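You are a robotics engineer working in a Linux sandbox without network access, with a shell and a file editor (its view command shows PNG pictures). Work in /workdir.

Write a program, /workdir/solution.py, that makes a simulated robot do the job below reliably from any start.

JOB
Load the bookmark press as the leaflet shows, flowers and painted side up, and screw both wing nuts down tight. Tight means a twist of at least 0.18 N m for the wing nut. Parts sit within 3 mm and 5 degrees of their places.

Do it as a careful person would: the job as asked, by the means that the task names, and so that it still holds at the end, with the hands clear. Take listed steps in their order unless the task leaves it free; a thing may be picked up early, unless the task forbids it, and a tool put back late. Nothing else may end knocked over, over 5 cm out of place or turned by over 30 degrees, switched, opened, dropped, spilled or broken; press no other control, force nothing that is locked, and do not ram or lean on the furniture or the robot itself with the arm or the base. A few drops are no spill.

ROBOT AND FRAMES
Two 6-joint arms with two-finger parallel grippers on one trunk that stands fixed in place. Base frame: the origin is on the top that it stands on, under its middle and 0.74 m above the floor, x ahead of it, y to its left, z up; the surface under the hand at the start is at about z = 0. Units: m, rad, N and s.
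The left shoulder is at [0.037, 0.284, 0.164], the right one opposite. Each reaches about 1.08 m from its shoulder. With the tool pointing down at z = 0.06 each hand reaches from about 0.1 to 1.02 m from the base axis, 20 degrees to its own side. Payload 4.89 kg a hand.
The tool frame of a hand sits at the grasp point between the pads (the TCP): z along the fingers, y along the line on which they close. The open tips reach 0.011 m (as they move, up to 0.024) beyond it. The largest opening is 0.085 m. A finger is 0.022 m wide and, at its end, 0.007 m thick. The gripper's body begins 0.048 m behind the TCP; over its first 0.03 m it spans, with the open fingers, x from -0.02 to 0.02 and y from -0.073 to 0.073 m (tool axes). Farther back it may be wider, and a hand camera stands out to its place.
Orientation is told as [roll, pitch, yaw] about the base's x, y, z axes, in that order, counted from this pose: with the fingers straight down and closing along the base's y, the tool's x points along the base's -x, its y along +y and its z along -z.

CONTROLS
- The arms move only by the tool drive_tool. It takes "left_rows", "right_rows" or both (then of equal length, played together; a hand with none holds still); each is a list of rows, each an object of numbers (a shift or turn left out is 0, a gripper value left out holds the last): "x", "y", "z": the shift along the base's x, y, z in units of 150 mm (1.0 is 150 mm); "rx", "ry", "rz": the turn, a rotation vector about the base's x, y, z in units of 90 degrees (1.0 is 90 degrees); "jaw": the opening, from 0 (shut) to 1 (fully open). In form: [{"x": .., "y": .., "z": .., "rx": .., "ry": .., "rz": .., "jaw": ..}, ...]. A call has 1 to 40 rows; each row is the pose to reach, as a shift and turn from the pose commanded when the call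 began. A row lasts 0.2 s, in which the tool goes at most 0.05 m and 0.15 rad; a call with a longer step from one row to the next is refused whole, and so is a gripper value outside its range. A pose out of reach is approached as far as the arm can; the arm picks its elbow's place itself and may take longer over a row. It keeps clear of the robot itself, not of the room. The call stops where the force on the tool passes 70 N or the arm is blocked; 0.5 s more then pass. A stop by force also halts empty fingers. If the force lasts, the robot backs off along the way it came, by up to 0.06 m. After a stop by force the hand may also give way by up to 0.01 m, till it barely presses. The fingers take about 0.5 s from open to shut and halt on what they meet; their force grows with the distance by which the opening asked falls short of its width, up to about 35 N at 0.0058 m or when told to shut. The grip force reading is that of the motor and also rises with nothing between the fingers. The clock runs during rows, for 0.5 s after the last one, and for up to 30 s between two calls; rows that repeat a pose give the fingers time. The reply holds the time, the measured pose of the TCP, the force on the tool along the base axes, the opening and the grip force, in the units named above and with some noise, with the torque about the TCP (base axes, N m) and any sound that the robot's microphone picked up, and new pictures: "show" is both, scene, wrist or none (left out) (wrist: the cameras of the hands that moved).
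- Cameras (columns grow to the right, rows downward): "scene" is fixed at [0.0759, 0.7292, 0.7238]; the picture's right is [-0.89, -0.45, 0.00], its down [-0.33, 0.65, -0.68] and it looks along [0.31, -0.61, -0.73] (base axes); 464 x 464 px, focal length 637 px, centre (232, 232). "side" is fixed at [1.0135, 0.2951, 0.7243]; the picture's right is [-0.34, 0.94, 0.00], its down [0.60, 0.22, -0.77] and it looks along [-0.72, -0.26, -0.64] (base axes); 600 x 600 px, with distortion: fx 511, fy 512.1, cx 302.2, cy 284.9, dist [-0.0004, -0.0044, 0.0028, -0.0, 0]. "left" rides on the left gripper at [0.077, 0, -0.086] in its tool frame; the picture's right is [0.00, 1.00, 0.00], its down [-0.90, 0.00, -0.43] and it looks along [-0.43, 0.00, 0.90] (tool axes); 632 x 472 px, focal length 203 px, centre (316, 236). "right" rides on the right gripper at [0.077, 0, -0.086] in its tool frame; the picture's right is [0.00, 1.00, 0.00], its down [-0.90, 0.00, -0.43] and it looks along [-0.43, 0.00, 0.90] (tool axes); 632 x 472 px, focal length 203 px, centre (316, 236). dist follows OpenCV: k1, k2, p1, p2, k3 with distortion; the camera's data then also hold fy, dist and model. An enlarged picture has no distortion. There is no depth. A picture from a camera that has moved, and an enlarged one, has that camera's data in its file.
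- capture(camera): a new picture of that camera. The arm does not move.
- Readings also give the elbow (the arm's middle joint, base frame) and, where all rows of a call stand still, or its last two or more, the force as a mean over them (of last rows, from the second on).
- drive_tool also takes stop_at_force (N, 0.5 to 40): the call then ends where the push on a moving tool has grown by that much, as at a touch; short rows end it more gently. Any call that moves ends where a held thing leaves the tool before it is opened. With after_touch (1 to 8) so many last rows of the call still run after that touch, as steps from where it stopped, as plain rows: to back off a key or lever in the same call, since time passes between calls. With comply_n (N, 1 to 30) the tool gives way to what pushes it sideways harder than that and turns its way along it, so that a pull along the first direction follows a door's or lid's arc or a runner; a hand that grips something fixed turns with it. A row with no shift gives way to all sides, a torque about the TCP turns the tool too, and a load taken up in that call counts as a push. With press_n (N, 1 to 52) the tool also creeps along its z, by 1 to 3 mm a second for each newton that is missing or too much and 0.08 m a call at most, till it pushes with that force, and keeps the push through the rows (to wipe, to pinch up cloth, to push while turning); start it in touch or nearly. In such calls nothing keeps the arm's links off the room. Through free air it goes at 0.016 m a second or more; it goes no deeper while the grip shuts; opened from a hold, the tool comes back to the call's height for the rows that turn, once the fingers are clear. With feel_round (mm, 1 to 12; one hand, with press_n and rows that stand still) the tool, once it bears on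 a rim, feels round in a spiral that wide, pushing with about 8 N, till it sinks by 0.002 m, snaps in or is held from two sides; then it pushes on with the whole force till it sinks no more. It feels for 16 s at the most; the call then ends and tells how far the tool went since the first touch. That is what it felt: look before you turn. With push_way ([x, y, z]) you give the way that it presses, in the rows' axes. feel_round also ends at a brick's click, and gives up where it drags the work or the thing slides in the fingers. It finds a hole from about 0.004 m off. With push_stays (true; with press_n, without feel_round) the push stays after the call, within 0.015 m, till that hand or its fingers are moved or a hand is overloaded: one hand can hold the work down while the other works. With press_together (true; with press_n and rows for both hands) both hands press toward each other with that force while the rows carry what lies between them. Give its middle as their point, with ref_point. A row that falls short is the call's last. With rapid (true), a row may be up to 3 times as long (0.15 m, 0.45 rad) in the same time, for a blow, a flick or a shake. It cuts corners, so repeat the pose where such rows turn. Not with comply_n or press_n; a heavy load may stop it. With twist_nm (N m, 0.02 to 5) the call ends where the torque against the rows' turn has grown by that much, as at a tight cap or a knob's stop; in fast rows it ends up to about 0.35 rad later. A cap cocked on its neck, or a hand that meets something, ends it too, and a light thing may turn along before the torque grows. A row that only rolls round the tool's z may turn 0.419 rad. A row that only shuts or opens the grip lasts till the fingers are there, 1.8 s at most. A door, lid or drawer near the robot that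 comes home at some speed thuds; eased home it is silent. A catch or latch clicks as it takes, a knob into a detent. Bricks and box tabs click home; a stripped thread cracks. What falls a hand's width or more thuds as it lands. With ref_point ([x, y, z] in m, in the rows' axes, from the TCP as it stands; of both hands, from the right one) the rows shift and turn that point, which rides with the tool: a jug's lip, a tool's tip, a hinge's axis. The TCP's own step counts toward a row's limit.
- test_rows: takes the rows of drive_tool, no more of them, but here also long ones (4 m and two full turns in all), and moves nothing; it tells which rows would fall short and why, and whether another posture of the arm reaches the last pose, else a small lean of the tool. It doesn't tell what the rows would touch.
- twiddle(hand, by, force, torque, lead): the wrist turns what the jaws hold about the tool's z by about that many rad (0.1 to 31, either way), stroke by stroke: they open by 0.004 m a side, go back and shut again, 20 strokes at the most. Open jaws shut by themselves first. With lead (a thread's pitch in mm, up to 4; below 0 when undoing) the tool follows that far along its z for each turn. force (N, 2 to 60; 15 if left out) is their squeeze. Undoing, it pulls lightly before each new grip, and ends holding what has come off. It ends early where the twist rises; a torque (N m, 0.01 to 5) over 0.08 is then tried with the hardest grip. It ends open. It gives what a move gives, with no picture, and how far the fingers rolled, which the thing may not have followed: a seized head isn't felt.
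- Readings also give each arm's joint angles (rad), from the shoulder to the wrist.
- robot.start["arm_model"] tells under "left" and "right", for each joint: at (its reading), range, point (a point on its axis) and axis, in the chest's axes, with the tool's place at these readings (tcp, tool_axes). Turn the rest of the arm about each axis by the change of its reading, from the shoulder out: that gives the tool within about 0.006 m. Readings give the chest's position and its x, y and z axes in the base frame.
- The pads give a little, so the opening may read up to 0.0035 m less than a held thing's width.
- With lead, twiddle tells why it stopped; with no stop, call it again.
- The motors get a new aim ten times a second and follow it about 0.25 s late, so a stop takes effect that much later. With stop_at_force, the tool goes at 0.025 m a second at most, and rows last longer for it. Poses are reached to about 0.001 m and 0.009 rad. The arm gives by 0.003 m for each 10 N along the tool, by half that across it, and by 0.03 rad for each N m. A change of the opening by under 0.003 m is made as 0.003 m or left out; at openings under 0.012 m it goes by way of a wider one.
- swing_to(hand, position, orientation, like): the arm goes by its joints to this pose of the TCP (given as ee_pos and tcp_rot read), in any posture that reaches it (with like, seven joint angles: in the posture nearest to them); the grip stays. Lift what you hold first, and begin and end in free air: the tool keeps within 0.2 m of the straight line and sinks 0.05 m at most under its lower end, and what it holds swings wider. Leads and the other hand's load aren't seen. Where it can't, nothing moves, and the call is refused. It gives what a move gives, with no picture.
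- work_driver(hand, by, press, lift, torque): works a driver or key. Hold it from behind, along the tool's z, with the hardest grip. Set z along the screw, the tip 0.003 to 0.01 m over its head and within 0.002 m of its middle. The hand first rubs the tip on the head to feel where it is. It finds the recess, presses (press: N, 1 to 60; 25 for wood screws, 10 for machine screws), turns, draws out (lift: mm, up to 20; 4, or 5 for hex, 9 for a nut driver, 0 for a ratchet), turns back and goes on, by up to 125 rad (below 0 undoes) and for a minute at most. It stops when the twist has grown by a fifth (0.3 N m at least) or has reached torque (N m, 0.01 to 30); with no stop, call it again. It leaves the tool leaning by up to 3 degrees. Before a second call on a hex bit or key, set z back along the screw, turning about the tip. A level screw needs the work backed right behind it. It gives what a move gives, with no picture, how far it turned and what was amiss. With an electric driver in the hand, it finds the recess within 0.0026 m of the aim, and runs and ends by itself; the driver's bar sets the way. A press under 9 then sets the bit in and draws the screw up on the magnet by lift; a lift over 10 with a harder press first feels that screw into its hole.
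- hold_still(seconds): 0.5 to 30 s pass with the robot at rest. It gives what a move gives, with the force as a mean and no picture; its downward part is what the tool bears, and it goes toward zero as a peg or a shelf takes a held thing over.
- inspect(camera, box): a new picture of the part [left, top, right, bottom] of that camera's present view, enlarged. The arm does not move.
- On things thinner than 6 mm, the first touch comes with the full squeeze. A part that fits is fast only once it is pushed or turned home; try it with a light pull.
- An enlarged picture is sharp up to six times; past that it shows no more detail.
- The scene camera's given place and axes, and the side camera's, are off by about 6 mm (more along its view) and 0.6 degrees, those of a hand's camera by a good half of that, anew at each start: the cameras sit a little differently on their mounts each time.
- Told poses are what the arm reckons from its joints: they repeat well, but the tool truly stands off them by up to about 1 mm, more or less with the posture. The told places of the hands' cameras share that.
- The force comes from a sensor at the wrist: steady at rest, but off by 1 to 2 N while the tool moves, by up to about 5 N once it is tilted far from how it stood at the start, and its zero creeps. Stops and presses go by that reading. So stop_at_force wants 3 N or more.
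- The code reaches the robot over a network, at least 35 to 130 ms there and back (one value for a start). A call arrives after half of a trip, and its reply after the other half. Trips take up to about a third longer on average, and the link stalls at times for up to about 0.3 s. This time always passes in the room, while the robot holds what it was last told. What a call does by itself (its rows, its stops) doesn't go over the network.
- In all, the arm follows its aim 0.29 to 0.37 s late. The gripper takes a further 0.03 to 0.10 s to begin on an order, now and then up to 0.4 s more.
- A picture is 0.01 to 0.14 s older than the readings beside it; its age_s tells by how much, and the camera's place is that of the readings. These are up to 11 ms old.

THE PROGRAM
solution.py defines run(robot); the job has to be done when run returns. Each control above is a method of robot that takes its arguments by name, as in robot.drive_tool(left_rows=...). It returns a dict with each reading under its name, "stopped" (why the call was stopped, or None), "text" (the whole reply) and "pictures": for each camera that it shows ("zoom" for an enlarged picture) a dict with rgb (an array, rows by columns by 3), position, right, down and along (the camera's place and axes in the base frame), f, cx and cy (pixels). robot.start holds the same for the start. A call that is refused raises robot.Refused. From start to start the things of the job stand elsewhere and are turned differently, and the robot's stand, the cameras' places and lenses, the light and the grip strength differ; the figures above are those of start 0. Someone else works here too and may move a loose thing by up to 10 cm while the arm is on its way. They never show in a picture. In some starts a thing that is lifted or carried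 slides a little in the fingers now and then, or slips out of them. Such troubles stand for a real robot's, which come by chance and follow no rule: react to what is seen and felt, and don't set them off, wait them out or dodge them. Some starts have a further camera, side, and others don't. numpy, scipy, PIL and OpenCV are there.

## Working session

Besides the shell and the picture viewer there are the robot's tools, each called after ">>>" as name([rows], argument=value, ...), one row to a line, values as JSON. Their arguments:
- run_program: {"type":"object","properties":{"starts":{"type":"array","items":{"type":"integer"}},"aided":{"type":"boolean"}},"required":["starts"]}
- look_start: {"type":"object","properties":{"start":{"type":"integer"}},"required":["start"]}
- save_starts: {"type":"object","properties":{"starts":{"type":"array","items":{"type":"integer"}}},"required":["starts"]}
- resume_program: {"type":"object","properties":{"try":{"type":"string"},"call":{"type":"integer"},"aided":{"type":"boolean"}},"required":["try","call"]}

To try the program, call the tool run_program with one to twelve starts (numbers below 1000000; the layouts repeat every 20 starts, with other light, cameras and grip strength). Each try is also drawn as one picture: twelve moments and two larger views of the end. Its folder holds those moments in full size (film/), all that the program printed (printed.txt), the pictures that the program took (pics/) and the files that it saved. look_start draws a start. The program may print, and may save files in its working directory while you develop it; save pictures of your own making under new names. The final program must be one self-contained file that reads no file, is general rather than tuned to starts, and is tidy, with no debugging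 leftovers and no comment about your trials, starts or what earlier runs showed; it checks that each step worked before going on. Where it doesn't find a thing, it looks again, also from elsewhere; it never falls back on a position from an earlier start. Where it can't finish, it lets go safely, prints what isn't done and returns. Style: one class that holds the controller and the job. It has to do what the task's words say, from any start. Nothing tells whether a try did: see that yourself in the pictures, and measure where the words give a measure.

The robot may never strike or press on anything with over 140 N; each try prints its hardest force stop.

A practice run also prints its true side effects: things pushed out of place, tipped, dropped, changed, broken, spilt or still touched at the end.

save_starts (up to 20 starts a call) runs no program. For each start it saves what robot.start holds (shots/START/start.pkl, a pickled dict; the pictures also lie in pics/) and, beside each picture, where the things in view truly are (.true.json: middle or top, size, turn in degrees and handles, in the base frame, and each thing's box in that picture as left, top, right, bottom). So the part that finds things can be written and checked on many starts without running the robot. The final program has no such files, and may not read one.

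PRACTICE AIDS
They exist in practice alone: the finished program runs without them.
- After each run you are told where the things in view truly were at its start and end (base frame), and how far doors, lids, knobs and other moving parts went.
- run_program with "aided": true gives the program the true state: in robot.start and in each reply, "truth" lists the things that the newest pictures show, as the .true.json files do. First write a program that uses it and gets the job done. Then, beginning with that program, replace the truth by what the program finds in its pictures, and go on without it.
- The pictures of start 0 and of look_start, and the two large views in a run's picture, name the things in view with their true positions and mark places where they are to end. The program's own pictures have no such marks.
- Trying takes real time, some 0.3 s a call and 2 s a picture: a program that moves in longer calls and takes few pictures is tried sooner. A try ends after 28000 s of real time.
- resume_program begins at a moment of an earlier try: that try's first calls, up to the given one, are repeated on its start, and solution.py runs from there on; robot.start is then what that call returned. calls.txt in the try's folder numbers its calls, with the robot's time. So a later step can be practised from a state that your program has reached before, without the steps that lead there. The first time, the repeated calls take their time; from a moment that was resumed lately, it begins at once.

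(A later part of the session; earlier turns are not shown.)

>>> run_program(starts=[700,701,703,705,707,708,710,712], aided=true)

```text
start 700: the program ran to its end; ended at 770 s after 562 calls; force stops 0; side effects: none; picture: runs/059_start700/film.png
truly, at the start (base frame, m): bookmark press base middle [0.322, 0.044, 0.031], turned 18.0 degrees; corrugated card middle [0.337, 0.252, 0.021], turned -7.0 degrees; pansy blotter middle [0.345, -0.341, 0.022], turned -2.0 degrees; corrugated card middle [0.349, -0.257, 0.021], turned -2.0 degrees; daisy blotter middle [0.358, 0.419, 0.022], turned -7.0 degrees; corrugated card middle [0.348, 0.335, 0.021], turned -7.0 degrees; painted press board middle [0.352, -0.173, 0.025], turned -2.0 degrees; wing nut middle [0.48, 0.139, 0.007], turned -33.0 degrees; wing nut middle [0.472, -0.039, 0.007], turned -117.0 degrees; bookmark press leaflet middle [0.614, 0.014, 0.133], turned -91.0 degrees; blotter rest board middle [0.316, -0.256, 0.01], turned -92.0 degrees; bud vase middle [0.85, 0.0, 0.067], turned 0.0 degrees; card rest board middle [0.315, 0.34, 0.01], turned -97.0 degrees; brush washer bowl middle [0.96, 0.202, 0.083], turned 90.0 degrees
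truly, at the end (base frame, m): bookmark press base middle [0.322, 0.045, 0.031], turned 18.0 degrees; corrugated card middle [0.322, 0.045, 0.031], turned 18.0 degrees; pansy blotter middle [0.323, 0.045, 0.026], turned 18.0 degrees; corrugated card middle [0.322, 0.045, 0.022], turned 19.0 degrees; daisy blotter middle [0.322, 0.045, 0.035], turned 18.0 degrees; corrugated card middle [0.322, 0.045, 0.04], turned 18.0 degrees; painted press board middle [0.322, 0.045, 0.048], turned 18.0 degrees; wing nut middle [0.48, 0.139, 0.007], turned -33.0 degrees; wing nut middle [0.472, -0.039, 0.007], turned -117.0 degrees; bookmark press leaflet middle [0.614, 0.014, 0.133], turned -91.0 degrees; card rest board middle [0.315, 0.34, 0.01], turned -97.0 degrees; blotter rest board middle [0.316, -0.256, 0.01], turned -92.0 degrees
[1, 1, 2, 3, 1, 1]

start 701: the program ran to its end; ended at 638 s after 477 calls; force stops 0; side effects: none; picture: runs/059_start701/film.png
truly, at the start (base frame, m): bookmark press base middle [0.302, 0.061, 0.031], turned -112.0 degrees; corrugated card middle [0.313, 0.275, 0.021], turned 0.0 degrees; pansy blotter middle [0.334, -0.338, 0.022], turned 4.0 degrees; corrugated card middle [0.329, -0.254, 0.021], turned 4.0 degrees; daisy blotter middle [0.314, 0.443, 0.022], turned 0.0 degrees; corrugated card middle [0.314, 0.359, 0.021], turned 0.0 degrees; painted press board middle [0.324, -0.17, 0.025], turned 4.0 degrees; wing nut middle [0.102, 0.225, 0.007], turned -131.0 degrees; wing nut middle [0.37, -0.081, 0.007], turned 98.0 degrees; brush washer plug middle [0.774, 0.2, 0.06], turned 90.0 degrees; bookmark press leaflet middle [0.563, 0.036, 0.133], turned -88.0 degrees; pencil sharpener crank middle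 [0.887, -0.21, 0.119], turned to -0.0 degrees (shut 0.0, open 360.0); brush washer bowl middle [0.91, 0.202, 0.083], turned 90.0 degrees; bud vase middle [0.8, 0.0, 0.067], turned 0.0 degrees; brush washer scrub mat middle [0.91, 0.2, 0.057], turned to -0.0 degrees (shut 0.0, open 360.0); blotter rest board middle [0.296, -0.256, 0.01], turned -86.0 degrees
truly, at the end (base frame, m): bookmark press base middle [0.302, 0.062, 0.031], turned -112.0 degrees; corrugated card middle [0.301, 0.062, 0.04], turned 68.0 degrees; pansy blotter middle [0.302, 0.062, 0.026], turned 68.0 degrees; corrugated card middle [0.301, 0.062, 0.022], turned 68.0 degrees; daisy blotter middle [0.301, 0.061, 0.035], turned 68.0 degrees; corrugated card middle [0.301, 0.061, 0.031], turned 67.0 degrees; painted press board middle [0.301, 0.062, 0.048], turned 68.0 degrees; wing nut middle [0.102, 0.225, 0.007], turned -131.0 degrees; wing nut middle [0.381, -0.09, 0.007], turned 100.0 degrees; bookmark press leaflet middle [0.563, 0.036, 0.133], turned -88.0 degrees; card rest board middle [0.281, 0.359, 0.01], turned -90.0 degrees; blotter rest board middle [0.296, -0.256, 0.01], turned -86.0 degrees
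truly, parts that move: pencil sharpener crank turns from 0 (shut) to 360 (open) degrees: -0 at the start, -0 to -0 on the way, -0 at the end; brush washer scrub mat turns from 0 (shut) to 360 (open) degrees: -0 at the start, -0 to -0 on the way, -0 at the end; mailer right inner wall turns from 90 (shut) to 0 (open) degrees: 0 at the start, 0 to 0 on the way, 0 at the end
[3, 1, 1, 1, 1, 0]

start 703: the program ran to its end; ended at 1956 s after 805 calls; force stops 0; side effects: none; picture: runs/059_start703/film.png
truly, at the start (base frame, m): bookmark press base middle [0.352, 0.046, 0.031], turned 134.0 degrees; corrugated card middle [0.337, 0.251, 0.021], turned 0.0 degrees; pansy blotter middle [0.379, -0.305, 0.022], turned 15.0 degrees; corrugated card middle [0.357, -0.224, 0.021], turned 15.0 degrees; daisy blotter middle [0.336, 0.419, 0.022], turned 0.0 degrees; corrugated card middle [0.336, 0.335, 0.021], turned 0.0 degrees; painted press board middle [0.335, -0.143, 0.025], turned 15.0 degrees; wing nut middle [0.171, 0.272, 0.016], turned -18.0 degrees; wing nut middle [0.162, -0.167, 0.016], turned -58.0 degrees; bookmark press leaflet middle [0.61, 0.073, 0.133], turned -89.0 degrees; card rest board middle [0.303, 0.335, 0.01], turned -90.0 degrees; pencil sharpener crank middle [0.937, -0.21, 0.119], turned to -0.0 degrees (shut 0.0, open 360.0); brush washer plug middle [0.824, 0.2, 0.06], turned 90.0 degrees; pencil sharpener shavings tray middle [0.876, -0.21, 0.021], slid to 0.0 (shut 0.0, open 0.055); blotter rest board middle [0.325, -0.233, 0.01], turned -75.0 degrees; brush washer cord middle [0.863, 0.195, 0.009]
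truly, at the end (base frame, m): bookmark press base middle [0.35, 0.044, 0.031], turned 134.0 degrees; corrugated card middle [0.351, 0.044, 0.031], turned -46.0 degrees; pansy blotter middle [0.35, 0.043, 0.026], turned -46.0 degrees; corrugated card middle [0.351, 0.044, 0.022], turned -46.0 degrees; daisy blotter middle [0.351, 0.044, 0.035], turned -46.0 degrees; corrugated card middle [0.364, 0.135, 0.028], turned 27.0 degrees; painted press board middle [0.335, -0.143, 0.025], turned 15.0 degrees; wing nut middle [0.174, 0.271, 0.016], turned -18.0 degrees; wing nut middle [0.161, -0.164, 0.015], turned -58.0 degrees; blotter rest board middle [0.325, -0.233, 0.01], turned -75.0 degrees; bookmark press leaflet middle [0.615, 0.073, 0.133], turned -89.0 degrees
truly, parts that move: pencil sharpener crank turns from 0 (shut) to 360 (open) degrees: -0 at the start, -0 to -0 on the way, -0 at the end; pencil sharpener shavings tray slides from 0 (shut) to 55 (open) mm: 0 at the start, 0 to 0 on the way, 0 at the end
[3, 1, 1, 1, 'FAILED the card was not found']

start 705: the program ran to its end; ended at 677 s after 537 calls; force stops 0; side effects: none; picture: runs/059_start705/film.png
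truly, at the start (base frame, m): bookmark press base middle [0.29, 0.061, 0.031], turned 159.0 degrees; corrugated card middle [0.371, 0.235, 0.021], turned 9.0 degrees; pansy blotter middle [0.375, -0.327, 0.022], turned 4.0 degrees; corrugated card middle [0.369, -0.243, 0.021], turned 4.0 degrees; daisy blotter middle [0.344, 0.401, 0.022], turned 9.0 degrees; corrugated card middle [0.358, 0.318, 0.021], turned 9.0 degrees; painted press board middle [0.362, -0.159, 0.025], turned 4.0 degrees; wing nut middle [0.384, 0.487, 0.007], turned 83.0 degrees; wing nut middle [0.219, -0.128, 0.011], turned 8.0 degrees; bookmark press leaflet middle [0.616, 0.008, 0.133], turned -91.0 degrees; brush washer plug middle [0.824, 0.2, 0.06], turned 90.0 degrees; card rest board middle [0.325, 0.313, 0.01], turned -81.0 degrees; blotter rest board middle [0.336, -0.246, 0.01], turned -86.0 degrees; bud vase middle [0.85, 0.0, 0.067], turned 0.0 degrees; clear case lid middle [0.555, 0.178, -0.148], turned 0.0 degrees; lid rest board middle [0.555, 0.15, -0.164], turned -90.0 degrees
truly, at the end (base frame, m): bookmark press base middle [0.29, 0.061, 0.031], turned 158.0 degrees; corrugated card middle [0.289, 0.061, 0.031], turned -22.0 degrees; pansy blotter middle [0.289, 0.06, 0.026], turned -22.0 degrees; corrugated card middle [0.29, 0.06, 0.022], turned -22.0 degrees; daisy blotter middle [0.29, 0.06, 0.035], turned -22.0 degrees; corrugated card middle [0.29, 0.061, 0.04], turned -21.0 degrees; painted press board middle [0.29, 0.06, 0.048], turned -21.0 degrees; wing nut middle [0.384, 0.487, 0.007], turned 83.0 degrees; wing nut middle [0.219, -0.128, 0.011], turned 9.0 degrees; bookmark press leaflet middle [0.616, 0.008, 0.133], turned -91.0 degrees; card rest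 board middle [0.325, 0.313, 0.01], turned -81.0 degrees; blotter rest board middle [0.336, -0.246, 0.01], turned -86.0 degrees; clear case lid middle [0.555, 0.178, -0.148], turned 0.0 degrees; lid rest board middle [0.555, 0.15, -0.164], turned -90.0 degrees
[1, 1, 1, 1, 1, 1]

start 707: the program ran to its end; ended at 895 s after 713 calls; force stops 0; side effects: none; picture: runs/059_start707/film.png
truly, at the start (base frame, m): bookmark press base middle [0.32, -0.042, 0.031], turned 108.0 degrees; corrugated card middle [0.375, 0.163, 0.021], turned -2.0 degrees; pansy blotter middle [0.366, -0.421, 0.022], turned -1.0 degrees; corrugated card middle [0.367, -0.337, 0.021], turned -1.0 degrees; daisy blotter middle [0.381, 0.331, 0.022], turned -2.0 degrees; corrugated card middle [0.378, 0.247, 0.021], turned -2.0 degrees; painted press board middle [0.369, -0.253, 0.025], turned -1.0 degrees; wing nut middle [0.24, 0.141, 0.015], turned 166.0 degrees; wing nut middle [0.315, -0.179, 0.007], turned -7.0 degrees; bookmark press leaflet middle [0.607, -0.07, 0.133], turned -89.0 degrees; blotter rest board middle [0.334, -0.336, 0.01], turned -91.0 degrees; bud vase middle [0.85, -0.1, 0.067], turned 0.0 degrees; card rest board middle [0.345, 0.248, 0.01], turned -92.0 degrees
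truly, at the end (base frame, m): bookmark press base middle [0.32, -0.042, 0.031], turned 108.0 degrees; corrugated card middle [0.319, -0.041, 0.04], turned -72.0 degrees; pansy blotter middle [0.32, -0.042, 0.026], turned -72.0 degrees; corrugated card middle [0.32, -0.042, 0.022], turned -73.0 degrees; daisy blotter middle [0.32, -0.041, 0.035], turned -72.0 degrees; corrugated card middle [0.319, -0.043, 0.031], turned -72.0 degrees; painted press board middle [0.321, -0.043, 0.048], turned -72.0 degrees; wing nut middle [0.24, 0.141, 0.015], turned 166.0 degrees; wing nut middle [0.315, -0.179, 0.007], turned -7.0 degrees; bookmark press leaflet middle [0.607, -0.07, 0.133], turned -89.0 degrees; blotter rest board middle [0.334, -0.336, 0.01], turned -91.0 degrees; card rest board middle [0.345, 0.248, 0.01], turned -92.0 degrees
[2, 1, 1, 4, 1, 7]

start 708: the program ran to its end; ended at 700 s after 510 calls; force stops 0; side effects: none; picture: runs/059_start708/film.png
truly, at the start (base frame, m): bookmark press base middle [0.261, -0.128, 0.031], turned -155.0 degrees; corrugated card middle [0.332, 0.104, 0.021], turned 6.0 degrees; pansy blotter middle [0.317, -0.481, 0.022], turned -6.0 degrees; corrugated card middle [0.325, -0.397, 0.021], turned -6.0 degrees; daisy blotter middle [0.316, 0.271, 0.022], turned 6.0 degrees; corrugated card middle [0.324, 0.187, 0.021], turned 6.0 degrees; painted press board middle [0.333, -0.313, 0.025], turned -6.0 degrees; wing nut middle [0.361, 0.004, 0.007], turned -10.0 degrees; wing nut middle [0.196, -0.42, 0.016], turned -82.0 degrees; bookmark press leaflet middle [0.568, -0.1, 0.133], turned -91.0 degrees; bud vase middle [0.8, -0.15, 0.067], turned 0.0 degrees; brush washer plug middle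 [0.774, 0.05, 0.06], turned 90.0 degrees; brush washer cord middle [0.813, 0.045, 0.009]; paint tube middle [0.89, -0.16, 0.064], turned 90.0 degrees; paint tube middle [0.89, -0.22, 0.064], turned 80.0 degrees; brush washer bowl middle [0.91, 0.052, 0.083], turned 90.0 degrees
truly, at the end (base frame, m): bookmark press base middle [0.261, -0.128, 0.031], turned -155.0 degrees; corrugated card middle [0.261, -0.128, 0.031], turned 25.0 degrees; pansy blotter middle [0.26, -0.127, 0.026], turned 25.0 degrees; corrugated card middle [0.261, -0.128, 0.022], turned 25.0 degrees; daisy blotter middle [0.261, -0.127, 0.035], turned 25.0 degrees; corrugated card middle [0.261, -0.127, 0.04], turned 25.0 degrees; painted press board middle [0.261, -0.127, 0.048], turned 25.0 degrees; wing nut middle [0.361, 0.004, 0.007], turned -10.0 degrees; wing nut middle [0.196, -0.418, 0.016], turned -82.0 degrees; bookmark press leaflet middle [0.568, -0.1, 0.133], turned -91.0 degrees; blotter rest board middle [0.292, -0.394, 0.01], turned -96.0 degrees; card rest board middle [0.291, 0.184, 0.01], turned -84.0 degrees
truly, parts that move: pencil sharpener shavings tray slides from 0 (shut) to 55 (open) mm: 0 at the start, 0 to 0 on the way, 0 at the end
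[1, 1, 1, 1, 1, 1]

start 710: the program ran to its end; ended at 675 s after 516 calls; force stops 0; side effects: none; picture: runs/059_start710/film.png
truly, at the start (base frame, m): bookmark press base middle [0.354, 0.027, 0.031], turned -56.0 degrees; corrugated card middle [0.316, 0.258, 0.021], turned -11.0 degrees; pansy blotter middle [0.383, -0.304, 0.022], turned 3.0 degrees; corrugated card middle [0.378, -0.22, 0.021], turned 3.0 degrees; daisy blotter middle [0.349, 0.423, 0.022], turned -11.0 degrees; corrugated card middle [0.333, 0.34, 0.021], turned -11.0 degrees; painted press board middle [0.373, -0.136, 0.025], turned 3.0 degrees; wing nut middle [0.266, 0.159, 0.007], turned -109.0 degrees; wing nut middle [0.164, -0.162, 0.007], turned 48.0 degrees; bookmark press leaflet middle [0.612, 0.075, 0.133], turned -89.0 degrees; card rest board middle [0.3, 0.347, 0.01], turned -101.0 degrees; pencil sharpener crank middle [0.937, -0.21, 0.119], turned to -0.0 degrees (shut 0.0, open 360.0); brush washer cord middle [0.863, 0.195, 0.009]; bud vase middle [0.85, 0.0, 0.067], turned 0.0 degrees; blotter rest board middle [0.345, -0.222, 0.01], turned -87.0 degrees
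truly, at the end (base frame, m): bookmark press base middle [0.352, 0.025, 0.031], turned -56.0 degrees; corrugated card middle [0.352, 0.025, 0.04], turned -56.0 degrees; pansy blotter middle [0.352, 0.025, 0.026], turned -56.0 degrees; corrugated card middle [0.352, 0.025, 0.022], turned -55.0 degrees; daisy blotter middle [0.352, 0.025, 0.035], turned -55.0 degrees; corrugated card middle [0.352, 0.025, 0.031], turned -56.0 degrees; painted press board middle [0.351, 0.025, 0.048], turned -56.0 degrees; wing nut middle [0.267, 0.161, 0.007], turned -109.0 degrees; wing nut middle [0.164, -0.162, 0.007], turned 48.0 degrees; bookmark press leaflet middle [0.612, 0.075, 0.133], turned -89.0 degrees; blotter rest board middle [0.345, -0.222, 0.01], turned -87.0 degrees; card rest board middle [0.3, 0.347, 0.01], turned -101.0 degrees
truly, parts that move: pencil sharpener crank turns from 0 (shut) to 360 (open) degrees: -0 at the start, -0 to -0 on the way, -0 at the end
[1, 1, 1, 1, 1, 1]

start 712: the program ran to its end; ended at 660 s after 524 calls; force stops 0; side effects: none; picture: runs/059_start712/film.png
truly, at the start (base frame, m): bookmark press base middle [0.363, 0.03, 0.031], turned -86.0 degrees; corrugated card middle [0.347, 0.244, 0.021], turned 12.0 degrees; pansy blotter middle [0.388, -0.319, 0.022], turned 0.0 degrees; corrugated card middle [0.388, -0.235, 0.021], turned 0.0 degrees; daisy blotter middle [0.312, 0.409, 0.022], turned 12.0 degrees; corrugated card middle [0.329, 0.327, 0.021], turned 12.0 degrees; painted press board middle [0.388, -0.151, 0.025], turned 0.0 degrees; wing nut middle [0.256, 0.118, 0.007], turned 113.0 degrees; wing nut middle [0.194, -0.157, 0.007], turned 83.0 degrees; bookmark press leaflet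 middle [0.609, 0.078, 0.133], turned -89.0 degrees; brush washer plug middle [0.824, 0.2, 0.06], turned 90.0 degrees; brush washer cord middle [0.863, 0.195, 0.009]; pencil sharpener crank middle [0.937, -0.21, 0.119], turned to -0.0 degrees (shut 0.0, open 360.0); brush washer bowl middle [0.96, 0.202, 0.083], turned 90.0 degrees; brush washer scrub mat middle [0.96, 0.2, 0.057], turned to -0.0 degrees (shut 0.0, open 360.0); paint palette middle [0.9, 0.43, 0.006], turned 12.0 degrees
truly, at the end (base frame, m): bookmark press base middle [0.363, 0.03, 0.031], turned -86.0 degrees; corrugated card middle [0.363, 0.029, 0.031], turned -86.0 degrees; pansy blotter middle [0.363, 0.029, 0.026], turned -85.0 degrees; corrugated card middle [0.363, 0.029, 0.022], turned -86.0 degrees; daisy blotter middle [0.363, 0.029, 0.035], turned -86.0 degrees; corrugated card middle [0.363, 0.03, 0.04], turned -86.0 degrees; painted press board middle [0.363, 0.03, 0.048], turned -86.0 degrees; wing nut middle [0.255, 0.118, 0.007], turned 114.0 degrees; wing nut middle [0.194, -0.157, 0.007], turned 83.0 degrees; bookmark press leaflet middle [0.609, 0.078, 0.133], turned -89.0 degrees; blotter rest board middle [0.355, -0.235, 0.01], turned -90.0 degrees; card rest board middle [0.297, 0.32, 0.01], turned -78.0 degrees; lid rest board middle [0.555, 0.15, -0.164], turned -90.0 degrees
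truly, parts that move: pencil sharpener crank turns from 0 (shut) to 360 (open) degrees: -0 at the start, -0 to -0 on the way, -0 at the end; brush washer scrub mat turns from 0 (shut) to 360 (open) degrees: -0 at the start, -0 to -0 on the way, -0 at the end
[1, 1, 1, 3, 1, 1]
```

```bash
cd /workdir && ls && wc -l core.py && diff core.py v/core_058.py && echo same; ls runs/059_start703 | head -50
```

```text
blur.py
cal0.py
cal1.py
cand
core.py
data
dev.py
dev_edge.py
dev_plain.py
dr.py
dw.py
e1.py
ed.py
exp_drop.py
exp_drop2.py
exp_tuck.py
faces.py
faces050.png
fake.py
leaf.py
lg.py
lib0.py
lib1.py
log.txt
m.png
m0.py
mont.py
nl.py
nut.py
nuts20.py
pics
rp.py
runs
shots
sl.py
solution.py
st.py
start0
t1.py
t10.py
t11.py
t12.py
t13.py
t14.py
t15.py
t16.py
t17.py
t2.py
t20.py
t21.py
t21a.log
t21b.log
t22.py
t23.py
t3.py
t4.py
t5.py
t6.py
t7.py
t8.py
t9.py
tests.txt
tl.png
tl.py
tl1.png
truth.py
v
vis.py
1597 core.py
same
calls.txt
film
film.png
log.txt
o000_find_slabs.jpg
o001_find_slabs.jpg
o002_find_slabs.jpg
o003_find_slabs.jpg
o004_find_slabs.jpg
o005_find_slabs.jpg
o006_find_slabs.jpg
o007_find_slabs.jpg
o008_find_slabs.jpg
o009_find_slabs.jpg
o010_find_slabs.jpg
o011_find_slabs.jpg
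o012_find_slabs.jpg
o013_find_slabs.jpg
o014_find_slabs.jpg
o015_find_slabs.jpg
o016_find_slabs.jpg
o017_find_slabs.jpg
o018_find_slabs.jpg
o019_find_slabs.jpg
o020_find_slabs.jpg
o021_find_slabs.jpg
o022_find_slabs.jpg
o023_find_slabs.jpg
o024_find_slabs.jpg
o025_find_slabs.jpg
o026_find_slabs.jpg
o027_find_slabs.jpg
o028_find_slabs.jpg
o029_find_slabs.jpg
o030_find_slabs.jpg
o031_find_slabs.jpg
o032_find_slabs.jpg
o033_find_slabs.jpg
o034_find_slabs.jpg
o035_find_slabs.jpg
o036_find_slabs.jpg
o037_find_slabs.jpg
o038_find_slabs.jpg
o039_find_slabs.jpg
o040_find_slabs.jpg
o041_find_slabs.jpg
o042_find_slabs.jpg
o043_find_slabs.jpg
o044_find_slabs.jpg
o045_find_slabs.jpg
```

```bash
cd /workdir && sed -n 1,420p core.py
```

```text
"""Load the bookmark press in the leaflet's order and screw both wing nuts tight.

Poses are 4 x 4 matrices in the base frame. Things are found by matching the edges of their
shapes to the pictures of the hand cameras, which are calibrated on the sheets first.
"""
import contextlib
import functools
import itertools

import cv2
import numpy as np
from numpy.linalg import inv, norm
from scipy.optimize import least_squares
from scipy.spatial.transform import Rotation

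DEG = np.pi / 180
UP = np.array([0.0, 0.0, 1.0])
DOWN = np.diag([-1.0, 1.0, -1.0])
SIDE = {"left": 1, "right": -1}
OTHER = {"left": "right", "right": "left"}
TABLE = np.array([[0, 0, 1, 0]])       # a solid is given by the planes that bound it
MISHAPS = (RuntimeError, ValueError)   # a step did not work, or its pictures gave nothing to reckon with

# The layers from the base up, as the leaflet shows them.
ORDER = ("card", "pansy blotter", "card", "daisy blotter", "card", "painted board")
THICKNESS = {"base": 0.020, "card": 0.004, "pansy blotter": 0.005, "daisy blotter": 0.005, "painted board": 0.012}
# Colours as (log red/green, log blue/green), counted from the table's wood.
TINT = {"base": (0.17, -0.19), "card": (0.055, -0.06), "pansy blotter": (-0.115, 0.16), "daisy blotter": (0.04, 0.26),
        "painted board": (-0.68, 0.22), "steel": (-0.13, 0.22), "leaflet": (-0.09, 0.14)}

BOARD_TOP, RAIL_TOP = 0.009, 0.019
SHEET_WIDTH = 0.056
BOLT_X, BOLT_TOP, THREAD_PITCH = 0.078, 0.063, 0.001
THREAD_BITE = 0.0024   # how far a nut is down its bolt, at the least, when the thread has taken it
NUT_SPAN, NUT_HEIGHT = 0.032, 0.018
WING_MM = [(4.5, 1.3), (12.2, 4.8), (12.9, 5.8), (16, 14.4), (15.9, 15.7), (15.1, 17.2), (13.8, 18), (9.3, 18),
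           (8.2, 17.4), (7.5, 16.2), (4.5, 5.6)]
TWIST = 0.31       # N m, well over the 0.18 that counts as tight
HOLD_DOWN = 25     # N on the nut, so that the loose press does not turn along
TRAVEL_Z = 0.12
WALL_CORNER = (0.24, 0.6)   # a wall stands at the table's left edge: from this x on, and this far from its middle
SLACK = 0.008      # how much wider than a part the fingers open for it
NUT_OPENING = NUT_SPAN + SLACK
ARM_GIVE = (0.00015, 0.00015, 0.0003)   # m per N, with the fingers down

# Where the left hand looks from (x, y, z, yaw in degrees); the right hand mirrors it.
OVERVIEW = ((0.39, 0.15, 0.24, 0), (0.37, 0.33, 0.22, 0), (0.34, 0.26, 0.22, 110), (0.34, 0.26, 0.22, -110))
CLOSE_VIEWS = ((0.36, 0.27, 0.13, -110), (0.41, 0.24, 0.13, 0), (0.36, 0.27, 0.13, 110))
# How a sheet may lie: the height of its middle, and its slope along and across in degrees.
LEANS = ((0.016, 0, 22), (0.032, 0, 18), (0.018, 8, 0), (0.038, 17, 0), (0.02, 0, 38), (0.035, 0, 38), (0.025, 10, 18),
         (0.025, 10, -18), (0.045, 28, 0), (0.025, 0, 54), (0.05, 0, 54), (0.028, 0, 70), (0.058, 0, 35))
LIES = [(z, 0, 0) for z in (0.025, 0.005, 0.045, 0.068)]
LIES += [(z, sign * along, sign * across) for z, along, across in LEANS for sign in (-1, 1)]
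LIES += [(z, 0, 90) for z in (0.028, 0.04, 0.052, 0.064)]
# How a nut may lie: the slope of its bore and its roll about it, in degrees. The first is upright.
NUT_ATTITUDES = [(0, 0), (180, 0), *itertools.product((30, 55, 72, 90, 115, 135, 155), (0, -19, 19, -40, 40))]
# How far a fit may move a sheet (x, y, z, and about them) that lies at a known height, about so, or anyhow.
FLAT = (0.01, 0.01, 1e-5, 1e-4, 1e-4, 0.05)
STEADY = (0.01, 0.01, 0.004, 0.02, 0.03, 0.05)
LOOSE = (0.01, 0.01, 0.01, 0.2, 0.1, 0.05)


# ---------------------------------------------------------------- poses

def rot(vector):
    return cv2.Rodrigues(np.asarray(vector, float))[0]


def unrot(matrix):
    return Rotation.from_matrix(matrix).as_rotvec()


def wrap(angle):
    return (angle + np.pi) % (2 * np.pi) - np.pi


def frame(place=(0, 0, 0), axes=np.eye(3)):
    pose = np.eye(4)
    pose[:3, :3], pose[:3, 3] = axes, place
    return pose


def level(x, y, z, yaw=0.0):
    return frame([x, y, z], rot(UP * yaw))


def tool_at(place, yaw=0.0, pitch=0.0, bank=0.0):
    """A pose with the fingers down; a positive pitch leans the hand so that its camera rises."""
    return frame(place, rot(UP * yaw) @ rot([bank, 0, 0]) @ rot([0, pitch, 0]) @ DOWN)


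def apply(pose, points):
    return np.asarray(points, float) @ pose[:3, :3].T + pose[:3, 3]


def shifted(pose, by):
    return frame(pose[:3, 3] + by, pose[:3, :3])


def heading(pose):
    return np.arctan2(pose[1, 0], pose[0, 0])


def tilt(pose):
    return np.arccos(np.clip(pose[2, 2], -1, 1))


def gap(a, b):
    """Distance and angle between two poses."""
    return norm(a[:3, 3] - b[:3, 3]), norm(unrot(a[:3, :3] @ b[:3, :3].T))


def lean_and_yaw(tool):
    back = -tool[:3, 2]
    lean = np.cross(UP, back) * np.arctan2(norm(back[:2]), back[2]) / max(norm(back[:2]), 1e-12)
    return lean, heading(rot(-lean) @ tool[:3, :3] @ DOWN)


def between(start, goal, step, long_way=False):
    """Tool poses, one for each row, from start to goal."""
    (lean, yaw), (goal_lean, goal_yaw) = lean_and_yaw(start), lean_and_yaw(goal)
    turn, shift = wrap(goal_yaw - yaw), goal[:3, 3] - start[:3, 3]
    turn -= long_way * 2 * np.pi * np.sign(turn)
    count = int(max(norm(shift) / step, (abs(turn) + norm(goal_lean - lean)) / 0.14)) + 1
    return [frame(start[:3, 3] + shift * t, rot(lean + (goal_lean - lean) * t) @ rot(UP * (yaw + turn * t)) @ DOWN)
            for t in np.arange(1, count + 1) / count]


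# ---------------------------------------------------------------- shapes

def box(x0, x1, y0, y1):
    return np.array([[x0, y0], [x1, y0], [x1, y1], [x0, y1]])


def grid(xs, ys):
    return np.array([[x, y, 0] for x in xs for y in ys])


def circle(radius, x=0.0, corners=16):
    angles = np.arange(corners) * 2 * np.pi / corners
    return np.c_[x + radius * np.cos(angles), radius * np.sin(angles)]


def prism(polygon, low, high, spacing=None, place=np.eye(4), rims=(-1, 1)):
    """A convex prism as bounding planes and edge samples (point, tangent, both face normals, smoothness).

    With no height it is the rim of a hole; with no spacing it only hides things.
    """
    corner = np.c_[polygon, np.zeros(len(polygon))]
    side = np.roll(corner, -1, 0) - corner
    tangent = side / norm(side, axis=1, keepdims=True)
    normal = np.cross(tangent, UP)
    planes = np.r_[np.c_[normal, -np.sum(normal * corner, 1)], [[0, 0, 1, -high], [0, 0, -1, low]]] @ inv(place)

    def fractions(length):
        count = max(1, round(length / spacing))
        return (np.arange(count) + 0.5) / count

    samples = []
    for i in range(len(corner) if spacing else 0):
        for rim in rims:
            start, wall = corner[i] + UP * (high if rim > 0 else low), normal[i] if high > low else UP * rim
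            samples += [[start + t * side[i], tangent[i], wall, UP * rim, 0 * UP] for t in fractions(norm(side[i]))]
        if high > low:
            smooth = UP * (normal[i - 1] @ normal[i] > 0.3)
            samples += [[corner[i] + UP * (low + t * (high - low)), UP, normal[i - 1], normal[i], smooth]
                        for t in fractions(high - low)]
    edges = np.array(samples, float).reshape(-1, 5, 3)
    edges[:, :4] = edges[:, :4] @ place[:3, :3].T
    edges[:, 0] += place[:3, 3]
    return {"solids": [planes] if high > low else [], "edges": edges}


def join(*parts):
    return {"solids": [solid for part in parts for solid in part["solids"]],
            "edges": np.concatenate([part["edges"] for part in parts])}


def solids_at(shape, pose):
    return [solid @ inv(pose) for solid in shape["solids"]]


def sheet_shape(kind):
    """A sheet; the origin is the middle of its top."""
    holes = [prism(circle(0.0036, x), 0, 0, 0.005, rims=[1]) for x in (-BOLT_X, BOLT_X)]
    return join(prism(box(-0.0949, 0.0949, -0.0279, 0.0279), -THICKNESS[kind], 0, 0.005), *holes)


def turned_over(kind, sheet):
    """The pose of the same sheet with its other side counted as the top."""
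    return sheet @ frame(-THICKNESS[kind] * UP, rot([np.pi, 0, 0]))


def press_shape(top):
    """The base with its bolts and a stack that ends at this height; the origin is the middle of that top."""
    bottom = THICKNESS["base"] - top
    parts = [prism(circle(0.003, x, 8), 0, BOLT_TOP - top, 0.005, rims=[1]) for x in (-BOLT_X, BOLT_X)]
    parts += [prism(box(-0.0949, 0.0949, -0.0279, 0.0279), bottom, 0, 0.005)] if bottom < 0 else []
    return join(prism(box(-0.0998, 0.0998, -0.0348, 0.0348), -top, bottom - 0.0006, 0.005), *parts)


def rest_board_shape():
    """A board with two rails for three sheets; the origin is on the table, under the middle sheet."""
    rails = [prism(box(x - 0.004, x + 0.004, -0.12, 0.12), BOARD_TOP, RAIL_TOP, 0.01) for x in (-0.0525, 0.0525)]
    return join(prism(box(-0.173, 0.107, -0.12, 0.12), 0, BOARD_TOP, 0.01), *rails)


def bolt_shape(length):
    """The free end of a bolt; the origin is the middle of its top."""
    return join(prism(circle(0.003), -length, -0.0008, 0.002, rims=[1]),
                prism(circle(0.0022), -0.0008, 0, 0.002, rims=[1]))


def nut_shape():
    """A wing nut about its middle: x from wing tip to wing tip, z from the boss to the wings."""
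    wing, foot = np.array(WING_MM) / 1000 - [0, NUT_HEIGHT / 2], 0.0001 - NUT_HEIGHT / 2
    wings = [prism(wing, -0.0012, 0.0012, 0.0016, frame(axes=rot(UP * yaw) @ rot([np.pi / 2, 0, 0])))
             for yaw in (0, np.pi)]
    bore = [prism(circle(0.0035), z, z, 0.002, rims=[rim]) for z, rim in ((foot, -1), (-0.001, 1))]
    return join(prism(circle(0.0068, corners=24), foot, -0.001, 0.0016), *wings, *bore)


def finger_reach(opening):
    """How far the finger tips stand beyond the TCP."""
    return np.sqrt(0.05715 ** 2 - (opening / 2 - 0.0054) ** 2) - 0.0329


def finger_corners(opening):
    return np.array([[x, y * opening / 2, finger_reach(opening)] for x in (-0.011, 0.011) for y in (-1, 1)])


def gripper_shape(opening, spacing=None):
    tip, root, half = finger_reach(opening), finger_reach(opening) - 0.04, opening / 2
    parts = [prism(box(-0.04, 0.04, -0.045, 0.045), -0.15, -0.064, spacing)]
    for mirror in (level(0, 0, 0), level(0, 0, 0, np.pi)):
        parts += [prism(box(-0.012, 0.012, half, half + 0.009), root, tip + 0.001, spacing, mirror),
                  prism(box(-0.012, 0.012, half + 0.005, half + 0.016), root, tip - 0.008, spacing, mirror),
                  prism(box(-0.02, 0.02, min(half, 0.01 + opening / 5), half + 0.03), -0.09, root, spacing, mirror)]
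    return join(*parts)


@functools.cache
def gripper_points(opening):
    """Points on the gripper's edges and on the ends of its fingers."""
    ends = grid(np.linspace(-0.012, 0.012, 7), np.outer((-1, 1), opening / 2 + np.array([0, 0.0045, 0.009])).ravel())
    return np.r_[gripper_shape(opening, 0.006)["edges"][:, 0] - 0.001 * UP, ends + finger_reach(opening) * UP]


def room(points, solids):
    """About the least distance from points to solids; below zero if they cut in."""
    return min((points @ solid[:, :3].T + solid[:, 3]).max(1).min() for solid in solids)


def lift_over(points, solids):
    """How far points have to rise to be above solids that stand on the table."""
    roofs = [solid[solid[:, 2] > -0.01] for solid in solids]
    return max((-(points @ roof[:, :3].T + roof[:, 3]) / np.maximum(roof[:, 2], 1e-6)).min(1).max() for roof in roofs)


def hidden(eye, points, solids):
    """Which points have a solid between them and the eye."""
    covered = np.zeros(len(points), bool)
    for solid in solids:
        a, b = points @ solid[:, :3].T + solid[:, 3] + 1e-4, solid[:, :3] @ eye + solid[:, 3] + 1e-4
        crossing = a / (a - b + 1e-15)
        enter = np.where((a > 0) & (b <= 0), crossing, 0).max(1)
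        leave = np.where((a <= 0) & (b > 0), crossing, 1).min(1)
        covered |= (enter < leave) & ~((a > 0) & (b > 0)).any(1)
    return covered


def outline(shape, pose, eye):
    """The points and tangents of the edges that a shape turns to the eye."""
    edges, eye = shape["edges"], apply(inv(pose), eye)
    one, other = (np.sum(edges[:, k] * (eye - edges[:, 0]), 1) > 0 for k in (2, 3))
    edges = edges[np.where(edges[:, 4, 2] > 0, one ^ other, one | other)]
    edges = edges[~hidden(eye, edges[:, 0], shape["solids"])]
    return apply(pose, edges[:, 0]), edges[:, 1] @ pose[:3, :3].T


# ---------------------------------------------------------------- pictures

def told_pose(picture):
    axes = np.column_stack([picture[key] for key in ("right", "down", "along")])
    return frame(picture["position"], Rotation.from_matrix(axes).as_matrix())


def project(view, points):
    seen = apply(inv(view["camera"]), points)
    return view["centre"] + view["f"] * seen[..., :2] / np.maximum(seen[..., 2:], 1e-4)


def in_sight(view, points):
    pixels = project(view, points)
    inside = np.all((pixels > 2) & (pixels < np.array(view["image"].shape[1::-1]) - 3), 1)
    return inside & ~hidden(view["camera"][:3, 3], points, view["solids"])


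def sample(image, pixels):
    return cv2.remap(image, pixels.astype(np.float32), None, cv2.INTER_LINEAR, borderMode=cv2.BORDER_REPLICATE)


def chroma(colours):
    logs = np.log(colours + 4)
    return logs[..., ::2] - logs[..., 1:2]


def top_view(view, middle, half, cell):
    """The picture redrawn on a level square (columns along x, rows along y), where it is valid, and its points."""
    steps = np.arange(-half, half + cell / 2, cell)
    points = np.stack(np.broadcast_arrays(middle[0] + steps[None], middle[1] + steps[:, None], middle[2]), -1)
    blur = int(cell * view["f"] / norm(view["camera"][:3, 3] - middle)) | 1
    image = sample(cv2.blur(view["image"], (blur, blur)), project(view, points))
    coarse = points[::3, ::3]
    valid = in_sight(view, coarse.reshape(-1, 3)).reshape(coarse.shape[:2]).astype(np.uint8)
    valid = cv2.resize(valid, image.shape[1::-1], interpolation=cv2.INTER_NEAREST)
    return image, cv2.erode(valid, np.ones((3, 3))) > 0, points


def search(view, shape, guesses, radius, cell):
    """Slide guessed poses, all at one place, over the picture; yield the best matches first."""
    middle, eye = guesses[0][:3, 3], view["camera"][:3, 3]
    span, rim = int(radius / cell), int(1.15 * norm(shape["edges"][:, 0], axis=1).max() / cell) + 8
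    image, valid, _ = top_view(view, middle, (span + rim) * cell, cell)
    image = np.log(cv2.GaussianBlur(image, (0, 0), 0.7) + 12)
    dx, dy = (cv2.Sobel(image, cv2.CV_32F, *order, scale=1 / 8) for order in ((1, 0), (0, 1)))
    slope = [norm(dx * float(np.cos(a)) + dy * float(np.sin(a)), axis=2) for a in np.arange(8) * np.pi / 8]
    contrast = [(slope[k] - slope[k - 4]) / (slope[k] + slope[k - 4] + 0.04) for k in range(8)]
    contrast = [np.where(valid, cv2.dilate(c, np.ones((2, 2))), np.float32(0.1)) for c in contrast]

    def cells(points):
        return (eye + (points - eye) * (middle[2] - eye[2]) / (points[:, 2:] - eye[2]) - middle)[:, :2] / cell

    matches, size = [], 2 * span + 1
    for guess in guesses:
        points, tangents = outline(shape, guess, eye)
        along = cells(points + 1e-4 * tangents) - cells(points)
        ways = np.round(np.arctan2(along[:, 0], -along[:, 1]) * 8 / np.pi).astype(int) % 8
        total = np.zeros((size, size), np.float32)
        for (i, j), way in zip(np.clip(np.round(cells(points) + 0.5).astype(int) + rim, 0, 2 * rim), ways):
            total += contrast[way][j:j + size, i:i + size]
        peaks = (total == cv2.dilate(total, np.ones((9, 9)))) & (total > max(0.2 * len(points), 0.5 * total.max()))
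        matches += [(total[j, i] / len(points), shifted(guess, [(i - span) * cell, (j - span) * cell, 0]))
                    for j, i in zip(*np.nonzero(peaks))]
    given = []
    for _, pose in sorted(matches, key=lambda match: -match[0])[:400]:
        if all(norm(pose[:3, 3] - old[:3, 3]) > 6 * cell or np.sum(pose[:3, :3] * old[:3, :3]) < 2.9 for old in given):
            given.append(pose)
            yield pose


def edge_offsets(view, points, tangents, reach):
    """For each edge point: how far off the picture's edge lies, its strength, in which direction, within what reach."""
    pixels = project(view, points)
    along = project(view, points + 1e-4 * tangents) - pixels
    along /= norm(along, axis=1, keepdims=True) + 1e-12
    across = along[:, ::-1] * [-1, 1]
    way = np.stack([np.sum((project(view, points + 1e-4 * axis) - pixels) * across, 1) for axis in np.eye(3)], 1) / 1e-4
    scale = norm(way, axis=1) + 1e-9
    limit = np.maximum(reach * scale, 1.2)[:, None]
    steps = np.arange(-np.ceil(limit.max()) - 1.5, np.ceil(limit.max()) + 1.6, 0.5)
    profile = sum(sample(view["image"], (pixels + k * along)[:, None] + steps[:, None] * across[:, None])
                  for k in (-1, 0, 1)) / 3
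    slope, steps = norm(profile[:, 2:] - profile[:, :-2], axis=2), steps[2:-2]
    before, here, after = slope[:, :-2], slope[:, 1:-1], slope[:, 2:]
    strength = here / (here + 0.025 * (profile.mean((1, 2))[:, None] + 40))
    strength *= (here >= before) & (here > after) & (np.abs(steps) <= limit)
    best = np.arange(len(points)), (strength ** 2 * np.exp(-(steps / limit) ** 2)).argmax(1)
    fraction = 0.25 * (after - before)[best] / ((2 * here - before - after)[best] + 1e-9)
    offset = steps[best[1]] + np.clip(fraction, -0.25, 0.25)
    return offset / scale, strength[best], way / scale[:, None], limit[:, 0] / scale


def fit(views, shape, guess, freedom, reach=0.003):
    """Pull a shape onto the pictures' edges, moving about as much as freedom allows in its own six axes.

    Returns the pose and how well the edges bear it out, from 0 to 1.
    """
    pose, prior = guess, np.kron(np.eye(2), guess[:3, :3].T) / np.array(freedom)[:, None]
    for reach in np.geomspace(reach, 0.0004, 7):
        rows = [prior]
        wanted = [prior @ np.r_[guess[:3, 3] - pose[:3, 3], unrot(guess[:3, :3] @ pose[:3, :3].T)]]
        support, share = [], 0
        for view in views:
            points, tangents = outline(shape, pose, view["camera"][:3, 3])
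            seen = in_sight(view, points)
            if seen.sum() < 8:
                continue
            offset, strength, way, limit = edge_offsets(view, points[seen], tangents[seen], reach)
            weight = strength / np.hypot(limit, 3 * offset)
            rows.append(np.c_[way, np.cross(points[seen] - pose[:3, 3], way)] * weight[:, None])
            wanted.append(offset * weight)
            support.append(strength * np.exp(-(1.5 * offset / limit) ** 2))
            share = max(share, seen.mean())
        if not support:
            return guess, 0.0
        change = np.linalg.lstsq(np.vstack(rows), np.concatenate(wanted), rcond=None)[0]
        pose = frame(pose[:3, 3] + change[:3], rot(change[3:]) @ pose[:3, :3])
    return pose, np.concatenate(support).mean() * min(1, share / 0.4)


def distinct(sheets):
    """Of (pose, support) pairs, the best one for each sheet."""
    kept = []
    for pose, support in sorted(sheets, key=lambda sheet: -sheet[1]):
        if all(np.any(np.abs(apply(inv(old), pose[:3, 3]))[:2] > (0.15, 0.04)) for old, _ in kept):
            kept.append((pose, support))
    return kept


class BookmarkPress:
    """Drives both arms through the job. A step that did not work raises RuntimeError and is tried anew."""

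    def __init__(self, robot):
        self.robot, self.now = robot, robot.start
        self.arms = robot.start["arm_model"]
        self.shapes = {kind: sheet_shape(kind) for kind in ORDER}
        self.shapes.update({"press": press_shape(THICKNESS["base"]), "rest board": rest_board_shape()})
        self.nut = nut_shape()
        self.mount = {hand: inv(self.pose(hand)) @ told_pose(robot.start["pictures"][hand]) for hand in SIDE}
```

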